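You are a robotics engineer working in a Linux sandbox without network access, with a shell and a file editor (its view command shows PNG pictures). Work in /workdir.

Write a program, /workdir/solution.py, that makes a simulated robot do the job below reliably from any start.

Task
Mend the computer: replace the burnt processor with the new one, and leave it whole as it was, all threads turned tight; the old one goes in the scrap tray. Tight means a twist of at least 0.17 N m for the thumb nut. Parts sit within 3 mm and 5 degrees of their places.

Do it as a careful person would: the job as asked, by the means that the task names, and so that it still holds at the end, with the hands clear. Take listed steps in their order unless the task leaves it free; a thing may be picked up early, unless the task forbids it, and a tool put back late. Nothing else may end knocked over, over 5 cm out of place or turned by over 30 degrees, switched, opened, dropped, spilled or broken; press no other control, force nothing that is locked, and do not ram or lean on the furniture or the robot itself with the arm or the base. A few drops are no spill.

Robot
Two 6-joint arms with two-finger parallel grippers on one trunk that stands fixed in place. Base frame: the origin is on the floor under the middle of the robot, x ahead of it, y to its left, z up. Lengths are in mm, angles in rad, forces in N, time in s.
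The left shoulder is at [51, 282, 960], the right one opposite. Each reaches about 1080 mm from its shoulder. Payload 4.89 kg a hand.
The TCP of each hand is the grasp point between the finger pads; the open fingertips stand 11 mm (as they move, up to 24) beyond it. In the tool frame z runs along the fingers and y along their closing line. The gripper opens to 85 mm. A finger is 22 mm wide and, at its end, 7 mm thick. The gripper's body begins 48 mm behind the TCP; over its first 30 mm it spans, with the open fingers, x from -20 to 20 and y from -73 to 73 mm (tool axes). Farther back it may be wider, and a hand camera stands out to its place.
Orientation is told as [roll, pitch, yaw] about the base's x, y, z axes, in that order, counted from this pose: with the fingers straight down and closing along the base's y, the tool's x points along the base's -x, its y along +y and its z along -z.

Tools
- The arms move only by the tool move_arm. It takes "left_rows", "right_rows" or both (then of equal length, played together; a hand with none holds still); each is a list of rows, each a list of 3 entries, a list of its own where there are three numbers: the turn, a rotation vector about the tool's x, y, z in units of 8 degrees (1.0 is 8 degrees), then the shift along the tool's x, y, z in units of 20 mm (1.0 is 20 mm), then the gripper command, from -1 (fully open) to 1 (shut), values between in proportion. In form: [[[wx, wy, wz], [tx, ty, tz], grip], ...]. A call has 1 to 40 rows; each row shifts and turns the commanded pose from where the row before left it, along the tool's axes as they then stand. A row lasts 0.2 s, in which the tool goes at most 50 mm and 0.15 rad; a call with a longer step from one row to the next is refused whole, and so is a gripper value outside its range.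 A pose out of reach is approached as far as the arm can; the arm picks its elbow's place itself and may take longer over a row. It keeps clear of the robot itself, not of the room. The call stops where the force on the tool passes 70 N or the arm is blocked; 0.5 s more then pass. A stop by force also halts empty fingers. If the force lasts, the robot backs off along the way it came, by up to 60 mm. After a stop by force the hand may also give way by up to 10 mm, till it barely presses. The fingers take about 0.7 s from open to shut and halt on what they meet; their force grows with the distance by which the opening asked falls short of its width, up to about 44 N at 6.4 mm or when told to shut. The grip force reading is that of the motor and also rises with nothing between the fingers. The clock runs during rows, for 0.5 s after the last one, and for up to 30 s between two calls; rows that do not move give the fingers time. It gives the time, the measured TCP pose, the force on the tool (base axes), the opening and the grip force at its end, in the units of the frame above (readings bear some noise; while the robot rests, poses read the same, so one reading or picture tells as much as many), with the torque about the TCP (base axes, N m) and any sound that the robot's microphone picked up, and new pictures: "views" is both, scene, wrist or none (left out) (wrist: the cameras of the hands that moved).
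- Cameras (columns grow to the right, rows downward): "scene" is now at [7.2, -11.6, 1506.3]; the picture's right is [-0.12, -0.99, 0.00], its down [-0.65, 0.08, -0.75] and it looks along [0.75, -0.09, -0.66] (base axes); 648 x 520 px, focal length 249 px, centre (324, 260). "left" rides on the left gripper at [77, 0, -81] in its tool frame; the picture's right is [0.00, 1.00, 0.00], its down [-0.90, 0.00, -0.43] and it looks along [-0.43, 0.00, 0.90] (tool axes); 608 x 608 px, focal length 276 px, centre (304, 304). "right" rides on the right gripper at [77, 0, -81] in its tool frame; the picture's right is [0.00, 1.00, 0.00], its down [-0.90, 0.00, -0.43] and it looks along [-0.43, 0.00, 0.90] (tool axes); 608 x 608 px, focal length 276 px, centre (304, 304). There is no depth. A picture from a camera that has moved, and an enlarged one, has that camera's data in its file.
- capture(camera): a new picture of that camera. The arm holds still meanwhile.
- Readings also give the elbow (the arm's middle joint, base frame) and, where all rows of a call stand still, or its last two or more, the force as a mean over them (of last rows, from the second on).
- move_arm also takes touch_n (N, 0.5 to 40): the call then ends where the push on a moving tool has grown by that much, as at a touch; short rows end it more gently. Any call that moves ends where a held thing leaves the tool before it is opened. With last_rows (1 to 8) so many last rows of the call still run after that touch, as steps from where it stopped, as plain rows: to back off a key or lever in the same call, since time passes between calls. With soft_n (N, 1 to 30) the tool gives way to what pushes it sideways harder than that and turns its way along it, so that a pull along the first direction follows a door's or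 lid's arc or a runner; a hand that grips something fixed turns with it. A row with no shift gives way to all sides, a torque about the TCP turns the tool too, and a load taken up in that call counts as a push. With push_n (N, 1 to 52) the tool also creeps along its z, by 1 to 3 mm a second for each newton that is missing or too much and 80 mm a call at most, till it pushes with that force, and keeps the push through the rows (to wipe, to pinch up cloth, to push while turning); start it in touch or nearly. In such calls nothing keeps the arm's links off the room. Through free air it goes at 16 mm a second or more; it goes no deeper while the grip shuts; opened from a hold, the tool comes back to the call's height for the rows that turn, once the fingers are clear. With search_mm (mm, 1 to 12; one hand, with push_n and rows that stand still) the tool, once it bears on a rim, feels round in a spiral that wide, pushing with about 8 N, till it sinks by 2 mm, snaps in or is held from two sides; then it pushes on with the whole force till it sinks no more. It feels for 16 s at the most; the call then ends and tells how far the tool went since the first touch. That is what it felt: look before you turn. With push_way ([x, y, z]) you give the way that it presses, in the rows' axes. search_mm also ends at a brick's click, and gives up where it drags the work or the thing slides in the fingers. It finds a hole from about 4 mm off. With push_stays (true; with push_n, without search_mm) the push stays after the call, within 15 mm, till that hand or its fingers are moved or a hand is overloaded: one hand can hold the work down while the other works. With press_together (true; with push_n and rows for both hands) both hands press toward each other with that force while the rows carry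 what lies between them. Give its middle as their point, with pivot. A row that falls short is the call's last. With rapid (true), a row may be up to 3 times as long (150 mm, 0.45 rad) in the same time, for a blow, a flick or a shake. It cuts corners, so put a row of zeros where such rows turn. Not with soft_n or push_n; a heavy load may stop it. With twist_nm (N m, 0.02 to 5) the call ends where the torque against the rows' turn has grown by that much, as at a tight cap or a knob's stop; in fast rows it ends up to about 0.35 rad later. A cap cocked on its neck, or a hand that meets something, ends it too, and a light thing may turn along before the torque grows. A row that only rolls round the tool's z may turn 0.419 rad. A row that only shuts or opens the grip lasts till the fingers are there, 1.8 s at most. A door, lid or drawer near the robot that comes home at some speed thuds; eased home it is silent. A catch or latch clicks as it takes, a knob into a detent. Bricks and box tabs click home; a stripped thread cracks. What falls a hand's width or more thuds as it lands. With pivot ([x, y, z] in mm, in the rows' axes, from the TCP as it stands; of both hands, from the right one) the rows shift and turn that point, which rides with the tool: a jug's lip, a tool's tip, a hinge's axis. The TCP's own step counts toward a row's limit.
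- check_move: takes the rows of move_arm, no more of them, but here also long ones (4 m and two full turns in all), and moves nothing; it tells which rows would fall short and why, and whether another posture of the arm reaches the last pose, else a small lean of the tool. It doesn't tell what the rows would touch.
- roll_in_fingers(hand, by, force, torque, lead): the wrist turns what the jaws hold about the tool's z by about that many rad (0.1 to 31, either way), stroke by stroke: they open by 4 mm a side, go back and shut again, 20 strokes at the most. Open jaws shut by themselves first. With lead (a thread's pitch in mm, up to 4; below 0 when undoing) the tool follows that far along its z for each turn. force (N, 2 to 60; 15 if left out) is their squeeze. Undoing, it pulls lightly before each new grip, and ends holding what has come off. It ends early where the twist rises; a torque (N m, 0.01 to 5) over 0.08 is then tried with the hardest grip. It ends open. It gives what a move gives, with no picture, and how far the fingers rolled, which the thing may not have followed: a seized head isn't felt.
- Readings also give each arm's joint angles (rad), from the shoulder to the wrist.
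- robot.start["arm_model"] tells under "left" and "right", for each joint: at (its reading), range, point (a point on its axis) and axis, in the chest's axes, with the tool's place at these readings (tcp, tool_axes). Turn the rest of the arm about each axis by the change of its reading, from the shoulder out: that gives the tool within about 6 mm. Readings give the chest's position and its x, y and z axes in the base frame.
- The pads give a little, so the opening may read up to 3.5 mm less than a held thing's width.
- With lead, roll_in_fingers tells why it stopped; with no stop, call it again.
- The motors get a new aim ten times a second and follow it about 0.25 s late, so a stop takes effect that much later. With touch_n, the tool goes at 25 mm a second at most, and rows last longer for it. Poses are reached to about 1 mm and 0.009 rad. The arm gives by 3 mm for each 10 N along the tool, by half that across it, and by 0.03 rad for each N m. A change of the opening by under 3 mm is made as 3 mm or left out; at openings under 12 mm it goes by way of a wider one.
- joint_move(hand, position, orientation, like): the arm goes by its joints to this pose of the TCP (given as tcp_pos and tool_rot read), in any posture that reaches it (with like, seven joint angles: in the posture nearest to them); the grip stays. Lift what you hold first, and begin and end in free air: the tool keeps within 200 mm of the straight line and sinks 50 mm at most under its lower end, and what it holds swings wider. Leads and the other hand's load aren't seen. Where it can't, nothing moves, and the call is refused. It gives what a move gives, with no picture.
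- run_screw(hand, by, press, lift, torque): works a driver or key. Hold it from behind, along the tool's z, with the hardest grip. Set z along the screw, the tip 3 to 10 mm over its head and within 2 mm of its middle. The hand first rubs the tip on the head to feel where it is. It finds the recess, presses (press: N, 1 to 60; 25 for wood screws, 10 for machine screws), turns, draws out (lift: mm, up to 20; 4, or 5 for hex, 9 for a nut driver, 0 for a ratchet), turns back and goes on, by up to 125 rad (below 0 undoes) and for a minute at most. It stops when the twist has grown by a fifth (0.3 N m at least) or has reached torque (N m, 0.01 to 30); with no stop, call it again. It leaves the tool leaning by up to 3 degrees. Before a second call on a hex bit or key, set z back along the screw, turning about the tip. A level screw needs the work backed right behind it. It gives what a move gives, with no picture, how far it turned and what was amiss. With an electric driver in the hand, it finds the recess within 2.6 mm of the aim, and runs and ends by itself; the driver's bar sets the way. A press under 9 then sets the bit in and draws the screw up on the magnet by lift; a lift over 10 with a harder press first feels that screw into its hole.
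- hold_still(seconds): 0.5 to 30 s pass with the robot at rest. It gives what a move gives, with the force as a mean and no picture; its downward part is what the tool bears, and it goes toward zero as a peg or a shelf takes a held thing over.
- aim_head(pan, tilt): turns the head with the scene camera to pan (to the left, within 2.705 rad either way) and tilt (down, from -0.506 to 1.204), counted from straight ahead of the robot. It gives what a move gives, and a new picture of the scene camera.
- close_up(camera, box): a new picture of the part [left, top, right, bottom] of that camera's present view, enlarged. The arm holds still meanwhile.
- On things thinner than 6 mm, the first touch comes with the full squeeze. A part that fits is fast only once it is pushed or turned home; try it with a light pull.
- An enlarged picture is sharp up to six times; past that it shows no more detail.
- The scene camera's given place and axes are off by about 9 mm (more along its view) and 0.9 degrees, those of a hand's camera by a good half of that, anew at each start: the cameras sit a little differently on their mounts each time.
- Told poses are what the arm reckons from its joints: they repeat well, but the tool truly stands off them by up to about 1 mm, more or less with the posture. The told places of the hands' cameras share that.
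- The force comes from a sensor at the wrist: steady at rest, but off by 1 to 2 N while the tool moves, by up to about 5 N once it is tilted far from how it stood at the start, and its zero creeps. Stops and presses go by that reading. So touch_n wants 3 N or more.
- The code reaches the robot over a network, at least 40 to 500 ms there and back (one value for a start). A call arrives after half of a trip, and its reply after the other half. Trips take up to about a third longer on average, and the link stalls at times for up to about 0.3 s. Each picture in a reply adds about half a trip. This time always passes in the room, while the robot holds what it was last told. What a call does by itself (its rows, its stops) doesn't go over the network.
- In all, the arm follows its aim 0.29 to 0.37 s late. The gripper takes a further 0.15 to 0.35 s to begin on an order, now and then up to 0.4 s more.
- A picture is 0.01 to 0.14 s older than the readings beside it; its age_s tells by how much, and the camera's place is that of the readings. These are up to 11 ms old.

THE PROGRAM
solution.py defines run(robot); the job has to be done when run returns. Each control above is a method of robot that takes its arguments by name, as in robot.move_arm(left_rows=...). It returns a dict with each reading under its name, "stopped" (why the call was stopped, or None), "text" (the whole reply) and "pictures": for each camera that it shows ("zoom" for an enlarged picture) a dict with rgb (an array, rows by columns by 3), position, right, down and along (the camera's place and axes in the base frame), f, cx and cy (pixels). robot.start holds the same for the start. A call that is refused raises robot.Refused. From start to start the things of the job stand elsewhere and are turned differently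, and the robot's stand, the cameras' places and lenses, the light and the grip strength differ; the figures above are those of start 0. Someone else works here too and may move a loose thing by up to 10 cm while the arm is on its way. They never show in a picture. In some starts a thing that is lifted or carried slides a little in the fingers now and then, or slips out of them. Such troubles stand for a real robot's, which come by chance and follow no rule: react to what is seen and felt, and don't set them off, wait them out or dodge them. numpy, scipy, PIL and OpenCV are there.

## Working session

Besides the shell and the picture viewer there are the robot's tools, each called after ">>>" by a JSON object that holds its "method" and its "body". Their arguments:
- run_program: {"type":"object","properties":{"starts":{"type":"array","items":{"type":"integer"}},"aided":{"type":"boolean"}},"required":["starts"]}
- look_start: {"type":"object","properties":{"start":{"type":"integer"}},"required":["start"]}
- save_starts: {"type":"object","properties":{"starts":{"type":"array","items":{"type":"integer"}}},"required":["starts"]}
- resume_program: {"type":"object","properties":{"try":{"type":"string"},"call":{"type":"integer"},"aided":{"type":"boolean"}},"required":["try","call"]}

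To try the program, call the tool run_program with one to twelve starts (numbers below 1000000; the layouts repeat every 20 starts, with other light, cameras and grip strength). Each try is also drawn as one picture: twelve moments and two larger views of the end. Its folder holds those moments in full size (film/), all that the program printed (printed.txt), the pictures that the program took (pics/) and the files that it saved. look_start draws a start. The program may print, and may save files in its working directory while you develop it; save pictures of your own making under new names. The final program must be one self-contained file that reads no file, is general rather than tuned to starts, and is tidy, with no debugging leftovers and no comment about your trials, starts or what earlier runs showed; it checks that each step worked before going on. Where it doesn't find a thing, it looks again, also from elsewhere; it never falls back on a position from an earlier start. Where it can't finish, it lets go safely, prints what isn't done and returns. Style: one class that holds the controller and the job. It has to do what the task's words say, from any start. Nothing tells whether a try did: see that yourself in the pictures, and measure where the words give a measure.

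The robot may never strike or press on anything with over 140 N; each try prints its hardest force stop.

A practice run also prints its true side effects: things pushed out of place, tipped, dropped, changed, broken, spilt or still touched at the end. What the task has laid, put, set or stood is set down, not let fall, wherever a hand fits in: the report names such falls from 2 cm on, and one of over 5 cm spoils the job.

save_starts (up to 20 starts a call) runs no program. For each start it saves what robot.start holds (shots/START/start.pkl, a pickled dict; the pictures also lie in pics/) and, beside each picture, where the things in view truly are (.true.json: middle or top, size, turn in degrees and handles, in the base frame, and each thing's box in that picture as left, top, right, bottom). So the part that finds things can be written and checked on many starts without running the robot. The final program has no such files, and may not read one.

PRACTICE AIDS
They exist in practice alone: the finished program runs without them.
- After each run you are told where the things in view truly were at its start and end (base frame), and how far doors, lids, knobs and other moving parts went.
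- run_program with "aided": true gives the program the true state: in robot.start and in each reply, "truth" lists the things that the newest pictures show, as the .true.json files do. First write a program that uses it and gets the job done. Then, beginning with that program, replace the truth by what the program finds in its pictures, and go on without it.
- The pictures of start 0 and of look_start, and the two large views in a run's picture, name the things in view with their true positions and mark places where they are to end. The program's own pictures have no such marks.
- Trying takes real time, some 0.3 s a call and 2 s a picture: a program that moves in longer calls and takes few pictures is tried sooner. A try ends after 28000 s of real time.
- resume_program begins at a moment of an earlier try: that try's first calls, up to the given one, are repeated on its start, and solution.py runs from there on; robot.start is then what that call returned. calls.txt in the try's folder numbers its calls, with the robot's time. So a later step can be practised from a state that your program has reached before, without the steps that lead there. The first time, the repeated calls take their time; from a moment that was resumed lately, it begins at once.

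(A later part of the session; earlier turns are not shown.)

```bash
cd /workdir; ls; ls dev; wc -l dev/main.py; sed -n 1,330p dev/main.py
```

```text
__pycache__
dev
pics
runs
shots
solution.py
start0
a1.py
a2.py
a3.py
a4.py
a5.py
a6.py
a7.py
a8.py
a9.py
b1.py
b2.py
b3.py
b4.py
b5.py
c1.py
c2.py
c3.py
c4.py
common.py
ctx.py
data.py
dims.py
drop.py
e1.py
e10.py
e2.py
e3.py
e4.py
e5.py
e6.py
e7.py
e8.py
e9.py
ev.py
hook.py
ins.py
lib.py
librun.py
main.py
main_025.py
main_v1.py
main_v2.py
main_v3.py
mk.py
mk.sh
mont.py
off.py
oldstate.py
ph.py
reg.py
rl.py
show.py
t1.py
t2.py
t3.py
x1.py
x2.py
1556 dev/main.py
"""Replace the burnt processor of the computer that lies on the blue work mat.

Poses are 4x4 matrices in the mat's frame: the origin is in its middle, z points up from its
top, lengths are in mm. A part's frame lies in the middle of its underside. A hand's frame is
its tool frame turned so that z points up, and y along the closing line, when the fingers hang.
"""
from itertools import product
from types import SimpleNamespace

import cv2
import numpy as np
from numpy.lib.stride_tricks import sliding_window_view
from numpy.linalg import inv, norm
from scipy.ndimage import gaussian_filter1d
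from scipy.optimize import least_squares
from scipy.spatial.distance import cdist
from scipy.spatial.transform import Rotation


def frame(place=(0, 0, 0), turn=(0, 0, 0)):
    pose = np.eye(4)
    pose[:3, :3] = Rotation.from_rotvec(turn).as_matrix()
    pose[:3, 3] = place
    return pose


def flat(place=(0, 0, 0), yaw=0.0):
    return frame(place, (0, 0, yaw))


def raised(pose, height):
    return frame((0, 0, height)) @ pose


def carried(pose, points):
    return np.asarray(points, float) @ pose[:3, :3].T + pose[:3, 3]


def twist_of(pose):
    return np.r_[pose[:3, 3], Rotation.from_matrix(pose[:3, :3]).as_rotvec()]


def lean_of(pose):
    """The rotation vector that tips the vertical onto the pose's z axis."""
    axis = np.cross((0, 0, 1), pose[:3, 2])
    return axis / max(norm(axis), 1e-9) * np.arctan2(norm(axis), pose[2, 2])


def yaw_of(pose):
    upright = frame(turn=-lean_of(pose)) @ pose
    return np.arctan2(upright[1, 0], upright[0, 0])


def wrapped(angle, period=2 * np.pi):
    return (angle + period / 2) % period - period / 2


def middle_of(kind, pose):
    return carried(pose, (0, 0, kind.size[2] / 2))


def first(option):
    return option[0]


def rim(points, normals, z, wall):
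    """The edge of a level face at these points and, where it has a wall, the foot of that.

    A row holds a point, the direction of the edge, and the normals of the two faces that meet
    there, each as long as its face is wide.
    """
    faces = [(z, (0, 0, 10))] + [(z - wall, (0, 0, -10))] * bool(wall)
    return [((x, y, height), (-ny, nx, 0), face, (wall * nx, wall * ny, 0) if wall else face)
            for height, face in faces for (x, y), (nx, ny) in zip(points, normals)]


def edge(normal, offset, ends, z, wall=0.0):
    nx, ny = normal
    along = np.linspace(*ends, max(2, int(min(abs(ends[1] - ends[0]) / 1.5, 40))))
    points = [(nx * offset + abs(ny) * s, ny * offset + abs(nx) * s) for s in along]
    return rim(points, [normal] * len(along), z, wall)


def oblong(half_x, half_y, z, wall=0.0, at=(0, 0), corner=1.5):
    rows = []
    for sign in (-1, 1):
        rows += edge((sign, 0), half_x + sign * at[0],
                     (at[1] - half_y + corner, at[1] + half_y - corner), z, wall)
        rows += edge((0, sign), half_y + sign * at[1],
                     (at[0] - half_x + corner, at[0] + half_x - corner), z, wall)
    return rows


def circle(count):
    angles = np.linspace(0, 2 * np.pi, count, endpoint=False)
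    return np.c_[np.cos(angles), np.sin(angles)]


def ring(radius, z, wall=0.0, at=(0, 0)):
    normals = circle(int(10 + 3 * radius))
    return rim(at + radius * normals, normals, z, wall)


def collar(radius, z, wall):
    """A round edge that shows only where its wall does."""
    return [(point, way, side, side) for point, way, _, side in ring(radius, z, wall) if point[2] == z]


def posts(corners, low, high):
    """The upright edges of a prism whose corners are given counter-clockwise."""
    sides = np.roll(corners, -1, 0) - corners
    normals = np.c_[sides[:, 1], -sides[:, 0], np.zeros(len(sides))]
    return [((*corner, z), (0, 0, 1), normals[k - 1], normals[k])
            for k, corner in enumerate(corners) for z in np.arange(low + 1, high - 0.5, 1.3)]


def beneath(rows):
    """The same edges on a face that looks down."""
    return list(np.array(rows) * ((1, 1, 1), (1, 1, 1), (1, 1, -1), (1, 1, -1)))


def shape(name, size, period, edges, levels=(0,), body=np.eye(4), doubt=0.0, **details):
    return SimpleNamespace(name=name, size=np.array(size, float), period=period, body=body, doubt=doubt,
                           edges=np.array(edges, float), levels=np.array(levels), **details)


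def piece(name, size, period, edges, level, rests=(), **details):
    return shape(name, size, period, edges, (0, CIRCUIT_BOARD, level) + rests, level=level, **details)


def lying(kind, turn, period, more_edges, thickness=None, **details):
    """The shape of a part that has fallen over by this turn; body is the part's pose in it."""
    upright = np.r_[kind.size[:2], (thickness or kind.size[2]) / 2]
    half = abs(frame(turn=turn)[:3, :3]) @ upright
    body = frame((0, 0, half[2]), turn) @ flat((0, 0, -upright[2]))
    edges = np.array(list(kind.edges) + more_edges) @ body[:3, :3].T
    edges[:, 0] += body[:3, 3]
    return shape(kind.name, half * (1, 1, 2), period, edges, kind.levels, body, level=0, entry=0,
                 **details)


def item(name, *kinds):
    return SimpleNamespace(name=name, kinds=kinds, kind=kinds[0], pose=None, home=None,
                           fallen=False, views=[], missed=[])


def sighting(kind, pose, support=0.0, views=()):
    """A way in which a thing may lie. Its odds are best if it lies flat on a known level."""
    support -= kind.doubt
    oddity = 0.08 * (abs(kind.levels - pose[2, 3]).min() > 0.01) + 0.08 * (norm(lean_of(pose)) > 0.01)
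    return SimpleNamespace(kind=kind, pose=pose, support=support, odds=support - oddity, views=views)


def likeliest(sightings):
    return sorted(sightings, key=lambda seen: -seen.odds)


MAT = np.array([155.0, 270.0])    # half size of the blue field
GRID = 50                         # spacing of the lines printed on it
TRAY_FLOOR = 4.0
CIRCUIT_BOARD = 16.0              # height of its top
RAILS = 8.0                       # height of the rails under the new processor
STUD = 42.0                       # from the middle of the socket
STUD_TOP = 85.0
SQUARE = np.array([(1, 1), (-1, 1), (-1, -1), (1, -1)])

# The parts. size: half width, half length and height. period: the turn after which a part looks
# the same. level: the height of its underside in the computer. tip: how high over its underside
# the fingertips grip it. entry: how far over its level it has to be lifted to come clear.
NUT = piece('nut', (12.3, 12.3, 14.7), 0, ring(12.3, 14.7, 10) + ring(3.3, 14.7),
            level=74.7, tip=5.3, entry=10.5)
BAR = piece('bar', (8, 52, 6), np.pi,
            oblong(7.95, 51.85, 6, 5) + ring(3.7, 6, at=(0, STUD)) + ring(3.7, 6, at=(0, -STUD)),
            level=68.7, tip=0.3, entry=16.5)
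FAN = piece('fan', (25, 25, 12), np.pi / 2,
            oblong(24.95, 24.95, 12, 12) + ring(23.65, 12) + ring(9, 11.6)
            + sum((ring(2.1, 12, at=at) for at in 20.5 * SQUARE), []),
            level=55.8, tip=6.3, entry=6.0)
COOLER = piece('cooler', (28, 50, 38.2), np.pi,
               sum((ring(7.5, 38.2, at=(0, s * STUD)) + ring(3.55, 38.2, at=(0, s * STUD))
                    + edge((s, 0), 27.45, (-19, 19), 31.2) + edge((0, s), 26.9, (-19, 19), 31.2)
                    for s in (-1, 1)), []),
               level=30.3, tip=11.0, entry=55.0)
CHIP = piece('chip', (20, 20, 6), np.pi / 2, oblong(20, 20, 1.9, 1.7) + oblong(16.4, 16.4, 6),
             level=24.2, rests=(TRAY_FLOOR, RAILS), tip=-2.7, entry=7.0)
TRAY = shape('tray', (42.5, 50, 22), np.pi,
             oblong(42.5, 50, 22, corner=13) + oblong(39.5, 47, 22, corner=10))
SOCKET = shape('socket', (25, 48, 28.2), np.pi,
               sum((edge((0, s), 25, (-24, 24), 28.2) + edge((s, 0), 25, (13, 24), 28.2)
                    + edge((s, 0), 25, (-24, -13), 28.2) + ring(5.9, 30.1, at=(0, s * STUD))
                    for s in (-1, 1)), []))
BOARD = shape('board', (120, 105, 16), 2 * np.pi,
              oblong(95, 95, 6.4, at=(25, -10)) + oblong(85, 85, 16.4, at=(25, -10))
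              + oblong(13, 14, 18.4, at=(68, -4)) + ring(10, 19.4, at=(69, -44)))

# How parts may lie after a fall. righting: the turn that brings them back toward upright.
# inset: where along their y the fingertips grip them for it, if the hand has to lean far over.
# doubt: taken off the support of an outline so plain that other things have much of it too.
SIDEWAYS, ROLLED = (-np.pi / 2, 0, 0), (0, np.pi / 2, 0)
OVER, QUARTER = (np.pi, 0, 0), (np.pi / 2, 0, 0)
NECK = collar(7, -0.2, 4.9) + beneath(ring(3.3, -0.2))
KNURL = posts(12.4 * circle(80), 4.7, 14.7) + posts(7 * circle(40), 0, 4)
STRUTS = beneath(ring(23.65, 0) + ring(10.4, 0.5) + sum((ring(2.1, 0, at=at) for at in 20.5 * SQUARE), []))
FLANK = sum((edge((s, 0), 27.8, (-19, 19), 30.5, 30.5) + posts((0, s * STUD) + 7.45 * circle(48), 12, 38)
             for s in (-1, 1)), posts(SQUARE * (27.8, 28.1), 0, 26))
NUTS = (NUT,
        lying(NUT, SIDEWAYS, 2 * np.pi, NECK + KNURL, tip=1.0, righting=QUARTER, inset=-0.5, doubt=0.07),
        lying(NUT, OVER, 0, NECK + collar(7, 4.7, 4.9), tip=1.0, righting=QUARTER, inset=-5.5))
FANS = (FAN,
        lying(FAN, SIDEWAYS, 2 * np.pi, posts(24.95 * SQUARE, 0, 12),
              tip=14.0, righting=QUARTER, inset=1.0, doubt=0.12),
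        lying(FAN, OVER, np.pi / 2, STRUTS, tip=1.0, righting=QUARTER, inset=-8.0))
CHIPS = (CHIP, lying(CHIP, OVER, np.pi / 2, [], tip=-0.5, righting=(1.85, 0, 0), inset=2.0, doubt=0.12))
BARS = (BAR, lying(BAR, ROLLED, 2 * np.pi, posts(SQUARE * (7.95, 51.85), 1, 6),
                   tip=10.5, righting=(0, -0.65, 0), inset=None, doubt=0.12))
COOLERS = (COOLER, lying(COOLER, ROLLED, 2 * np.pi, FLANK, 30.5, tip=41.0, righting=(0, -0.75, 0), inset=None))
STEEP = 1.0                       # rad that the hand leans to turn a part over

# What stands up from the mainboard, whose frame lies under the socket: middle, half size, top.
BOARD_BLOCKS = (((25, -10), (95, 95), 17), ((25, -78), (76, 11), 47), ((100, 5), (11, 70), 48),
                ((-12, 66), (29, 5), 30), ((72, 49), (5, 16), 30),
                ((0, STUD), (4, 4), STUD_TOP), ((0, -STUD), (4, 4), STUD_TOP))
# Points on the yellow corner of the processor, and on the yellow mark beside the socket.
MARKS = {'chip': ((-18.2, 18.2, 2), (-14, 14, 6), (-13, 13.5, 6)),
         'socket': ((-31, 32, 16), (-30, 33, 16), (-32, 31, 16))}
PITCH = 1.0                       # of the studs' thread
TIGHT = 0.17                      # N m that the task asks of a nut
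TWIST = 0.27                      # N m that it is given
PULL = 8.0                        # N that lift any part, but not the computer
SPREAD = 11.0                     # by how much the fingers open wider than a part
TRIES = 12

SIDES = {'left': 1, 'right': -1}
TOOL_AXES = np.array([-1, 1, -1])    # signs that take a hand's axes to its tool's
WRIST_RANGE = 2.8
FINEST_STEP = np.array([0.65, 0.65, 0.65, 0.006, 0.006, 0.006])
LEVEL_AXES, UPRIGHT_AXES, ALL_AXES = (0, 1, 5), (0, 1, 2, 5), range(6)
# Where the left hand looks at the grid from; the right one mirrors it: place, lean and yaw.
STANCES = (((-40, 150, 185), (0, 0), 0), ((-40, 150, 175), (0, 0), 1.1),
           ((-40, 150, 170), (0, 0), 2.2), ((-60, 40, 150), (0, 0), 1.6),
           ((-70, -150, 160), (0, 0), 0.8), ((-80, -60, 150), (0, 0), -1.2),
           ((-80, 130, 165), (0, 0), -2.2), ((-90, 190, 135), (0, 0), -1.4),
           ((-70, 160, 150), (0, -0.45), -0.3), ((-60, 190, 160), (0.35, 0), 0),
           ((10, 150, 170), (-0.25, -0.25), 0.3))


class Job:
    """The controller of both arms, and the repair done with it."""

    def __init__(self, robot):
        self.robot = robot
        self.state = robot.start
        self.hand = 'right'
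        self.aim = {hand: self.told(hand) for hand in SIDES}
        self.opening = dict.fromkeys(SIDES, 85.0)
        self.base = {hand: np.eye(4) for hand in SIDES}
        self.lens = {hand: self.view_of(robot.start['pictures'][hand]) for hand in SIDES}
        self.mount = {hand: inv(self.aim[hand]) @ self.lens[hand].pose for hand in SIDES}
        self.sight = {}
        self.load, self.hold = None, None
        self.overviews, self.stands = [], []
        self.board, self.tray = item('mainboard', BOARD), item('scrap tray', TRAY)
        self.new, self.burnt = item('new processor', *CHIPS), item('burnt processor', *CHIPS)
        self.nuts = [item('first nut', *NUTS), item('second nut', *NUTS)]
        self.stack = [item('cooler', *COOLERS), item('fan', *FANS), item('clamp bar', *BARS)] + self.nuts
        self.parts = [self.new, self.burnt] + self.stack
        self.things = [self.board, self.tray] + self.parts
        self.seat = np.eye(4)

    # ---------------------------------------------------------------- moving

    def told(self, hand):
        """The hand's pose in the base frame, as its arm reckons it."""
        turn = Rotation.from_euler('xyz', self.state[hand + '_tool_rot']).as_rotvec()
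        return frame(self.state[hand + '_tcp_pos'], turn)

    def where(self):
        return self.base[self.hand] @ self.told(self.hand)

    def aimed(self):
        return self.base[self.hand] @ self.aim[self.hand]

    def posture(self, hand, pose):
        """The mm of reach left at a pose, and how far the last joint is from its middle."""
        told = inv(self.base[hand]) @ pose
        wrist = carried(told, (0, 0, 242)) - (60, 420 * SIDES[hand], 960)
        heading = (np.arctan2(wrist[1], wrist[0])
                   + SIDES[hand] * np.arcsin(133.3 / max(norm(wrist[:2]), 134)))
        across = np.array([-np.sin(heading), np.cos(heading), 0])
        outward = np.cross(across, told[:3, 2])
        outward /= norm(outward)
        stretch = wrist - across * (wrist @ across) - 99.7 * outward
        headroom = carried(pose, (0, 0, 242))[2] - 99.7 * outward[2] - 150
        return min(817 - norm(stretch), headroom), np.arctan2(-outward @ told[:3, 1], outward @ told[:3, 0])

    def spare(self, hand, pose):
        """How well a hand reaches a pose and the air over it, in mm; below zero it does not."""
        reach, winding = self.posture(hand, raised(pose, 45))
        return min(reach - 2, 400 * (WRIST_RANGE + 0.1 - abs(winding)))

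    @staticmethod
    def strain(spare):
        """What it costs to work with so little reach to spare."""
        return np.interp(spare, (0, 12, 50), (30, 14, 0))

    def effort(self, hand, pose):
        """What it costs to change to this hand and to roll its wrist to a pose."""
        now = self.base[hand] @ self.aim[hand]
        return 2.5 * abs(self.posture(hand, pose)[1] - self.posture(hand, now)[1]) + 8 * (hand != self.hand)

    def wound(self, hand, pose, winding):
        return pose @ flat(yaw=winding - self.posture(hand, pose)[1])

    def row(self, step=np.zeros(6)):
        shift, turn = step[:3] * TOOL_AXES / 20, step[3:] * TOOL_AXES / np.radians(8)
        return [turn.tolist(), shift.tolist(), 1 - 2 * self.opening[self.hand] / 85]

    def play(self, rows, **limits):
        """Run rows; gives why they were stopped, or ''. Notes a load that has left the fingers."""
        self.state = self.robot.move_arm(**{self.hand + '_rows': rows}, **limits)
        stop = self.state['stopped'] or ('out of reach' * ('out of reach' in self.state['text']))
        if self.load and 'left the tool' in stop:
            self.state = self.robot.move_arm(**{self.hand + '_rows': [self.row()]})
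        if self.load and self.gap() < 1.2 * self.load.kind.size[0] - 1:
            print('The', self.load.name, 'has slipped out of the fingers.')
            self.load.fallen = True
            self.release()
            return 'slipped'
        return stop
```

```bash
cd /workdir; sed -n 330,760p dev/main.py
```

```text
    def follow(self, path, **limits):
        hand = self.hand
        path = [inv(self.base[hand]) @ pose for pose in path]
        for done in range(0, len(path), 40):
            poses = [self.aim[hand]] + path[done:done + 40]
            stop = self.play([self.row(twist_of(inv(a) @ b)) for a, b in zip(poses, poses[1:])],
                             **limits)
            self.aim[hand] = self.told(hand) if stop else poses[-1]
            if "row's line" in stop:
                way = (poses[-1] - poses[0])[:3, 3]
                share = (self.told(hand) - poses[0])[:3, 3] @ way / (way @ way)
                self.aim[hand] = frame(share * way) @ poses[0]
            if stop:
                return stop
        return ''

    def between(self, start, goal, step):
        """Poses on the straight way, with the wrist turning the way that its range allows."""
        turn = yaw_of(goal) - yaw_of(start)
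        winding = self.posture(self.hand, goal)[1] - self.posture(self.hand, start)[1]
        turn = winding + wrapped(turn - winding)
        shift, tipping = (goal - start)[:3, 3], lean_of(goal) - lean_of(start)
        count = int(max(norm(shift) / step, (abs(turn) + norm(tipping)) / 0.14)) + 1
        return [frame(start[:3, 3] + share * shift, lean_of(start) + share * tipping)
                @ flat(yaw=yaw_of(start) + share * turn) for share in np.linspace(0, 1, count + 1)]

    def line(self, goal, step=30, **limits):
        return self.follow(self.between(self.aimed(), goal, step)[1:], **limits)

    def anchor(self):
        """Take the arm's reading as its aim, where they differ by more than its finest step."""
        aim, told = self.aim[self.hand], self.told(self.hand)
        error = np.r_[(told - aim)[:3, 3], twist_of(told @ inv(aim))[3:]]
        shift, turn = np.split(error * (abs(error) > FINEST_STEP), 2)
        self.aim[self.hand] = frame(aim[:3, 3] + shift, turn) @ frame(turn=twist_of(aim)[3:])

    def line_up(self, goal):
        """Come exactly over a goal, a little lower than the hand is now."""
        self.anchor()
        self.line(raised(goal, self.aimed()[2, 3] - goal[2, 3] - 3), 3, touch_n=6)

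    def lower(self, goal, force=4.0):
        """Go gently down till the goal or a touch; gives the height left."""
        for _ in range(2):
            before = self.where()[2, 3]
            stop = self.line(goal, 2.5, touch_n=force)
            left = self.where()[2, 3] - goal[2, 3]
            if not stop or left < 5 or before - self.where()[2, 3] < 2:
                break
        return left

    def roll(self, angle, **limits):
        count = int(abs(angle) / 0.4) + 1
        start = self.aim[self.hand]
        stop = self.play([self.row(np.r_[np.zeros(5), angle / count])] * count, **limits)
        self.aim[self.hand] = self.told(self.hand) if stop else start @ flat(yaw=angle)
        return stop

    def wind(self, winding, **limits):
        return self.roll(winding - self.posture(self.hand, self.aimed())[1], **limits)

    def fingers(self, opening):
        self.opening[self.hand] = min(opening, 85.0)
        self.play([self.row()])

    def gap(self):
        return self.state[self.hand + '_opening']

    @staticmethod
    def fingertips(opening):
        """How far the fingertips stand beyond the TCP."""
        return np.interp(opening, (0, 24, 40, 56, 70, 85), (23.9, 23.7, 22.6, 19.7, 16.1, 11))

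    def hand_points(self, opening):
        """Points on the underside of the fingers, the gripper's body and the camera."""
        half, tip = opening / 2, -self.fingertips(opening)
        quarter = ((11, half, tip), (11, half + 7, tip), (0, half + 4, tip), (11, half + 13, tip + 20),
                   (18, half + 30, tip + 45), (30, 73, 48), (30, 36, 48), (30, 0, 48), (45, 40, 110),
                   (60, 40, 180), (60, 40, 260))
        return np.array([(sx * x, sy * y, z) for x, y, z in quarter for sx, sy in SQUARE]
                        + [(x, y, 58) for x in (-60, -97) for y in (-20, 20)])

    @staticmethod
    def hull(kind, heights=(0, 1)):
        """Points on the underside and the top of the box round a part."""
        across = (np.linspace(-half, half, 2 + int(half / 4)) for half in kind.size[:2])
        return np.array(list(product(*across, kind.size[2] * np.array(heights))))

    def distances(self, points, *but):
        """For each obstacle and point: the level distance between them, and the height over it."""
        boxes = [(flat(), (0, 0), 0)] + [(pose, CHIP.size[:2], RAILS) for pose in self.stands]
        for thing in self.things:
            if thing.pose is None or any(thing is other for other in (self.load, *but)):
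                continue
            if thing is self.board:
                boxes += [(thing.pose @ flat((*at, 0)), half, top) for at, half, top in BOARD_BLOCKS]
            else:
                footing = flat((*thing.pose[:2, 3], 0), yaw_of(thing.pose))
                extent = abs(carried(inv(footing) @ thing.pose, self.hull(thing.kind))).max(0)
                boxes.append((footing, extent[:2], extent[2]))
        outside = np.array([abs(carried(inv(pose), points)[..., :2]) - half for pose, half, _ in boxes])
        return (norm(np.maximum(outside, 0), axis=-1) + np.minimum(outside.max(-1), 0),
                np.array([points[..., 2] - top for _, _, top in boxes]))

    def crowding(self, pose, thing):
        """How many obstacles the hand, open for the thing, would touch or nearly touch at a pose."""
        points = carried(pose, self.hand_points(2 * thing.kind.size[0] + SPREAD))
        sunk = max(-4 - points[:, 2].min(), 0) / 5
        return np.clip(1 - np.maximum(*self.distances(points, thing)).min(1) / 6, 0, 1).sum() + sunk

    def lift_needed(self, poses, floor):
        """How much higher each pose has to be for the hand and its load to pass over everything."""
        points = self.hand_points(self.gap())
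        if self.load:
            points = np.r_[points, carried(self.hold, self.hull(self.load.kind))]
        points = np.array([carried(pose, points) for pose in poses])
        level, over = self.distances(points)
        lack = np.where(level < 20, 12 - over, 0).max((0, 2))
        return np.maximum(np.maximum(lack, floor - points[..., 2].min(1)), 0)

    def travel(self, goal):
        """Rise, pass over what lies between and come down to the goal; gives whether it got there."""
        self.anchor()
        path = self.between(self.aimed(), goal, 28)
        far = norm((goal - path[0])[:2, 3]) > 25 or norm(lean_of(goal) - lean_of(path[0])) > 0.5
        own = np.array([pose[2, 3] for pose in path])
        heights = own + self.lift_needed(path, 45 if far else 0)
        heights = np.minimum(np.maximum.accumulate(heights), np.maximum.accumulate(heights[::-1])[::-1])
        index = np.arange(len(path))
        heights = (heights - 22 * abs(index[:, None] - index)).max(1)
        path = [raised(pose, lift) for pose, lift in zip(path, heights - own)]
        stop = heights[0] - own[0] > 1 and self.line(path[0], 20)
        stop = stop or self.follow(path[1:])
        if not stop and heights[-1] - own[-1] > 1:
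            stop = self.line(goal, 5, touch_n=6)
        return not stop

    def withdraw(self):
        self.travel(self.base[self.hand] @ flat((540, 430 * SIDES[self.hand], 1030)))

    def use(self, hand):
        if hand != self.hand:
            self.withdraw()
            self.hand = hand

    # ---------------------------------------------------------------- seeing

    @staticmethod
    def view_of(picture):
        axes = np.column_stack([picture[key] for key in ('right', 'down', 'along')])
        return SimpleNamespace(rgb=np.asarray(picture['rgb'], np.float32), f=picture['f'],
                               centre=np.array([picture['cx'], picture['cy']], float),
                               pose=frame(picture['position'], Rotation.from_matrix(axes).as_rotvec()))

    def placed(self, picture):
        """The view in a picture by the hand in use, with the camera's pose in the mat's frame."""
        view, (before, after) = self.view_of(picture), self.sight[self.hand]
        view.told, view.pose = view.pose, before @ view.pose @ after
        return view

    def capture(self):
        return self.placed(self.robot.capture(camera=self.hand)['pictures'][self.hand])

    def close_up(self, kind, pose, margin):
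        """An enlarged picture, by the hand in use, of the place where a part should be."""
        lens = self.lens[self.hand]
        lens.pose = self.where() @ self.mount[self.hand]
        corners = list(product(*((-h - margin, h + margin) for h in kind.size[:2]), (0, kind.size[2])))
        spots = self.pixels(lens, carried(pose, corners))
        width = min(lens.rgb.shape[:2])
        side = int(np.clip(np.ptp(spots, axis=0).max(), width / 6, width))
        left, top = np.clip((spots.min(0) + spots.max(0) - side) / 2, 0, width - side).astype(int).tolist()
        reply = self.robot.close_up(camera=self.hand, box=[left, top, left + side, top + side])
        return self.placed(reply['pictures']['zoom'])

    @staticmethod
    def pixels(view, points):
        local = (points - view.pose[:3, 3]) @ view.pose[:3, :3]
        return view.centre + view.f * local[..., :2] / np.maximum(local[..., 2:], 1.0)

    @staticmethod
    def on_plane(view, pixels, z):
        rays = np.c_[(pixels - view.centre) / view.f, np.ones(len(pixels))] @ view.pose[:3, :3].T
        return view.pose[:3, 3] + rays * (z - view.pose[2, 3]) / np.minimum(rays[:, 2:], -1e-3)

    @staticmethod
    def sample(view, pixels):
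        where = (pixels.reshape(len(pixels), -1, 2) - 0.5).astype(np.float32)
        values = cv2.remap(view.rgb, where, None, cv2.INTER_LINEAR, borderMode=cv2.BORDER_REPLICATE)
        return values.reshape(pixels.shape[:-1] + (3,))

    @staticmethod
    def is_blue(rgb):
        red, green, blue = np.moveaxis(rgb, -1, 0)
        return (blue - red > 0.2 * blue) & (blue > 1.1 * green) & (blue > 50)

    @staticmethod
    def peaks(profiles, steps):
        """Where along each profile it is highest, between its samples, and how high it is there."""
        inner = profiles[:, 1:-1]
        summits = np.where((inner >= profiles[:, :-2]) & (inner > profiles[:, 2:]), inner, 0)
        index, rows = summits.argmax(1), np.arange(len(profiles))
        before, top, after = (profiles[rows, index + k] for k in range(3))
        shift = np.clip(0.5 * (before - after) / (before - 2 * top + after - 1e-9), -1, 1)
        return steps[index + 1] + shift * (steps[1] - steps[0]), summits[rows, index]

    def tint(self, view, pose, points):
        return np.median(self.sample(view, self.pixels(view, carried(pose, points))), axis=0) + 1

    @staticmethod
    def outline(view, kind, pose):
        """The points of the edges that the camera sees, and their directions, in the part's frame."""
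        to_eye = carried(inv(pose), view.pose[:3, 3]) - kind.edges[:, 0]
        along, one, other = np.einsum('nij,nj->in', kind.edges[:, 1:], to_eye) / norm(to_eye, axis=1)
        seen = ((one * other < 0) | (np.minimum(one, other) > 1.1)) & (abs(along) < 0.75)
        seen[0] |= not seen.any()
        return kind.edges[seen, 0], kind.edges[seen, 1]

    def match(self, view, kind, variants, span, cell):
        """Slide each pose variant over a level square. Gives (score, pose) pairs, best first."""
        eye, top = view.pose[:3, 3], np.median(kind.edges[kind.edges[:, 2, 2] > -1, 0, 2])
        plane = np.median([pose[2, 3] for pose in variants]) + top
        drawings = []
        for pose in variants:
            points, ways = self.outline(view, kind, pose)
            some = slice(None, None, 1 + len(points) // 160)
            ends = (self.on_plane(view, self.pixels(view, carried(pose, p[some])), plane)[:, :2]
                    for p in (points, points + ways))
            drawings.append(tuple(ends))
        steps = int(span / cell)
        drawn = np.concatenate([points for points, _ in drawings])
        corner = drawn.min(0) - (steps + 1) * cell
        count = ((drawn.max(0) - corner) / cell).astype(int) + steps + 3
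        x, y = corner[:, None, None] + np.indices(count) * cell
        blur = 0.4 * cell * view.f / (eye[2] - plane)
        smooth = SimpleNamespace(rgb=cv2.GaussianBlur(view.rgb, (0, 0), blur))
        image = self.sample(smooth, self.pixels(view, np.dstack([x, y, 0 * x + plane])))
        dx, dy = (cv2.Sobel(image, -1, *order) / 8 for order in ((0, 1), (1, 0)))
        xx, yy, xy = (cv2.GaussianBlur((a * b).sum(2), (0, 0), 0.8)
                      for a, b in ((dx, dx), (dy, dy), (dx, dy)))
        angles = np.arange(16, dtype=np.float32)[:, None, None] * np.float32(np.pi / 8)
        fits = ((yy - xx) * np.cos(angles) - 2 * xy * np.sin(angles)) / (xx + yy + 80)
        windows = sliding_window_view(fits, (2 * steps + 1,) * 2, axis=(1, 2))
        found = []
        for pose, (points, ahead) in zip(variants, drawings):
            row, column = np.round((points - corner) / cell).astype(int).T - steps
            way = np.round(np.arctan2(*(ahead - points).T[::-1]) * 16 / np.pi).astype(int) % 16
            scores = windows[way, row, column].mean(0)
            for _ in range(2):
                peak = np.array(np.unravel_index(scores.argmax(), scores.shape))
                shift = (peak - steps) * cell * (eye[2] - pose[2, 3] - top) / (eye[2] - plane)
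                found.append((scores.max(), flat((*shift, 0)) @ pose))
                scores[tuple(map(slice, np.maximum(peak - 8, 0), peak + 9))] = 0
        return sorted(found, key=first, reverse=True)

    def trace(self, view, kind, pose, reach):
        """Look for each edge point up to reach mm across its edge."""
        points, ways = self.outline(view, kind, pose)
        spots = self.pixels(view, carried(pose, points))
        along = self.pixels(view, carried(pose, points + ways)) - spots
        along /= norm(along, axis=1, keepdims=True) + 1e-9
        across = along[:, ::-1] * (1, -1)
        scale = view.f / np.clip(norm(carried(pose, points).mean(0) - view.pose[:3, 3]), 40, 1000)
        sharpness = max(1.0, 0.16 * scale)
        steps = np.arange(-1, 1.001, 0.5 / (reach * scale + 3)) * (reach * scale + 3)
        strip = (spots[:, None, None] + across[:, None, None] * steps[:, None, None]
                 + along[:, None, None] * np.linspace(-0.6, 0.6, 5)[:, None] * scale)
        slope = gaussian_filter1d(self.sample(view, strip).mean(2), 2 * sharpness, 1, order=1)
        contrast = norm(slope, axis=2) * 5 * sharpness
        nearness = np.exp(-0.5 * (steps / (reach * scale)) ** 2)
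        offset, strength = self.peaks(np.sqrt(contrast) * nearness, steps)
        inside = ((spots > 6) & (spots < np.array(view.rgb.shape[1::-1]) - 6)).all(1)
        good = inside & (strength ** 2 > 12)
        return SimpleNamespace(view=view, points=points[good], across=across[good] / scale,
                               spots=(spots + across * offset[:, None])[good], slack=max(0.35, 0.5 / scale),
                               tried=max(inside.sum(), 0.6 * len(points), 30))

    def misses(self, trace, pose):
        spots = self.pixels(trace.view, carried(pose, trace.points))
        return ((spots - trace.spots) * trace.across).sum(1)

    def fit(self, views, kind, pose, free=LEVEL_AXES, reaches=(2.0, 1.0, 0.6)):
        """Adjust the free axes of the pose (x, y, z and the turns about them) to the edges seen.

        Gives the pose and, for the worst view, the share of the edges that lie where it says.
        """
        free = [axis for axis in free if axis != 5 or kind.period]
        units = np.array([1, 1, 1, 0.02, 0.02, 0.02])

        def moved(values):
            change = np.zeros(6)
            change[free] = values
            return pose @ frame(*np.split(change * units, 2))

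        def errors(values):
            trial = moved(values)
            return np.concatenate([self.misses(trace, trial) for trace in traces] + [0.02 * values])

        for reach in reaches:
            traces = [self.trace(view, kind, pose, reach) for view in views]
            pose = moved(least_squares(errors, np.zeros(len(free)), loss='cauchy',
                                       f_scale=reach / 4, max_nfev=15).x)
        return pose, min((abs(self.misses(t, pose)) < t.slack).sum() / t.tried for t in traces)

    def judged(self, views, kind, pose):
        """A sighting with the support of its worst view, each view being allowed a small shift."""
        fits = [self.fit([view], kind, pose, (0, 1), (1.0, 0.6)) for view in views]
        return sighting(kind, pose, min(share * (norm((own - pose)[:3, 3]) < 1.4) for own, share in fits), views)

    def refine(self, views, kind, pose):
        """Fit a pose: flat and on a known level, unless the views clearly show it otherwise."""
        upright = flat(pose[:3, 3], yaw_of(pose))
        if kind in (BOARD, SOCKET):
            return self.judged(views, kind, self.fit(views, kind, raised(upright, -pose[2, 3]))[0])
        floating = self.fit(views, kind, upright, UPRIGHT_AXES)[0]
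        leaning = self.fit(views, kind, pose, ALL_AXES)[0]
        poses = [floating] + [leaning] * int(norm(lean_of(leaning)) > 0.06)
        for start, slack in ((floating, 1.5),) if len(views) > 1 else ((floating, 3.0), (upright, 3.0)):
            step = min(kind.levels - start[2, 3], key=abs)
            if abs(step) < slack:
                poses.append(self.fit(views, kind, raised(start, step))[0])
        return likeliest(self.judged(views, kind, pose) for pose in poses)[0]

    def ranged(self, seen, view):
        """The pose on a sighting's line of sight that a second view bears out best."""
        def agreement(pose):
            trace = self.trace(view, seen.kind, pose, 1.0)
            return (abs(self.misses(trace, pose)) < 0.7).sum() / trace.tried

        if seen.odds == seen.support:
            return seen.pose
        ray = (seen.views[0].pose - seen.pose)[:3, 3]
        return max((flat(ray * rise / ray[2]) @ seen.pose for rise in np.arange(-12, 13, 1.5)), key=agreement)

    def turned_to_mark(self, view, kind, pose):
        """The pose, turned by quarters till the yellow mark is where it belongs; None if unclear."""
        turned = [pose @ flat(yaw=quarters * np.pi / 2) for quarters in range(4)]
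        tints = np.array([self.tint(view, option, MARKS[kind.name]) for option in turned])
        yellowness = (tints[:, :2].min(1) - tints[:, 2]) / tints.max(1)
        return turned[yellowness.argmax()] if np.diff(np.sort(yellowness))[-1] > 0.2 else None

    def has_colours(self, thing, view, kind, pose):
        def tint(rows):
            return self.tint(view, body, np.array(rows)[:, 0])

        body = pose @ kind.body
        eye = carried(inv(body), view.pose[:3, 3])
        facing = eye[2] / norm(eye)
        if kind.name == 'chip':
            border, lid, middle = (tint(oblong(half, half, z * (facing > 0), corner=0.4 * half))
                                   for half, z in ((18.2, 2), (14, 6), (3, 6)))
            if facing < 0:
                face = self.sample(view, self.pixels(view, carried(body, 0.9 * self.hull(CHIP, [0]))))
                alike = np.ptp(np.log(np.percentile(face.sum(1) + 3, (8, 92)))) < 0.7
            elif thing is self.new:
                alike = lid[0] > 1.3 * border[0] and np.ptp(lid) < 0.35 * lid.max()
            else:
                alike = lid.sum() > max(1.2 * border.sum(), middle.sum())
            red, green, blue = border
            coloured = green > red if thing is self.new else red > green and 1.14 * red + blue > 2 * green
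            return alike and coloured and abs(facing) > 0.25
        if kind.name == 'fan':
            z = 12 * (facing > 0)
            hub, casing = tint(ring(5, z)), tint(ring(24.3, z))
            return (np.ptp(casing) < 0.3 * casing.max() + 15
                    and (abs(facing) < 0.2 or (hub.sum() > 1.15 * casing.sum()) == (facing > 0)))
        if kind.name == 'bar':
            red, green, _ = tint(oblong(4, 28, 6) if facing > 0.5 else oblong(0.5, 28, 3.5))
            return red > 1.1 * green
        if kind.name == 'nut':
            steel = tint(ring(8, 14.7) if facing > 0.5 else ring(9.5, 4.7) if facing < -0.5 else ring(5, 9.7))
            return np.ptp(steel) < 0.5 * steel.max()
        if kind.name == 'cooler':
            red, _, blue = tint(ring(5.7, 38.2, at=(0, STUD)) + ring(5.7, 38.2, at=(0, -STUD))
                                if facing > 0.5 else oblong(20, 20, 12))
            return red > 1.05 * blue
        if kind is TRAY:
            red, green, blue = tint(oblong(41, 48.5, 22, corner=12))
            return min(red, green) > 1.08 * blue and red > 0.85 * green
        return True

    def may_be(self, thing, seen):
        return (-15 < seen.pose[2, 3] < STUD_TOP + 15 and not self.is_other(thing, seen.kind, seen.pose)
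                and not (thing.fallen and len(seen.views) > 1 and self.is_buried(thing, seen))
                and all(self.has_colours(thing, view, seen.kind, seen.pose) for view in seen.views))

    def is_other(self, thing, kind, pose):
        """Whether the thing's twin is known to be at this pose."""
        return any(other is not thing and other.kinds[0] is thing.kinds[0] and other.pose is not None
                   and norm((middle_of(other.kind, other.pose) - middle_of(kind, pose)) * (1, 1, 0.3)) < 8
                   for other in self.things)

    def is_buried(self, thing, seen):
        """Whether half of the thing would be inside of something solid if it lay so."""
        points = carried(seen.pose, self.hull(seen.kind))
        return (np.maximum(*self.distances(points, thing, self.tray)) < -4).mean(1).max() > 0.45

    @staticmethod
    def flattest(thing, body):
        """Of the shapes and poses that tell how the thing's body lies, those that lean least."""
        turns = np.arange(0, 2 * np.pi - 0.01, thing.kinds[0].period or np.pi / 36)
        return max(((kind, body @ flat(yaw=turn) @ inv(kind.body)) for kind in thing.kinds for turn in turns),
                   key=lambda option: option[1][2, 2].round(6))

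    def candidates(self, thing, view, kind, guess, heights, span, cell, leans=(0,)):
        """The likeliest poses round a guess, at any turn and at these heights and leans."""
        count = max(1, int(kind.period * norm(kind.size[:2]) / (2.2 * cell))) | 1
        yaws = yaw_of(guess) + kind.period * (np.arange(count) - count // 2) / count
        tips = [frame(turn=(*(lean * way), 0)) for lean in leans for way in circle(8 if lean else 1)]
        turned = [flat(yaw=yaw) @ tip for yaw in yaws for tip in tips]
        variants = [flat((*guess[:2, 3], z)) @ pose for z in heights for pose in turned]
        poses = []
        for score, pose in self.match(view, kind, variants, span, cell):
            alike = sum(norm((pose - other)[:2, 3]) < 10 for other in poses)
            if score > 0.3 and len(poses) < 4 and alike < 3 and not self.is_other(thing, kind, pose):
                poses.append(pose)
        return poses

    def best_fit(self, thing, view, kind, poses):
        """The best sighting, in a list, that the view bears out from one of these poses."""
        found = []
        for pose in poses:
            if norm(lean_of(pose)) > 0.1:
                pose = self.fit([view], kind, pose, ALL_AXES, (4.0, 2.0))[0]
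            elif pose[2, 3] not in kind.levels:
                pose = self.fit([view], kind, pose, UPRIGHT_AXES, (2.0, 1.2))[0]
            seen = self.refine([view], kind, pose)
            if seen.support > 0.6 and self.may_be(thing, seen):
                found.append(seen)
                if seen.odds > 0.8:
```

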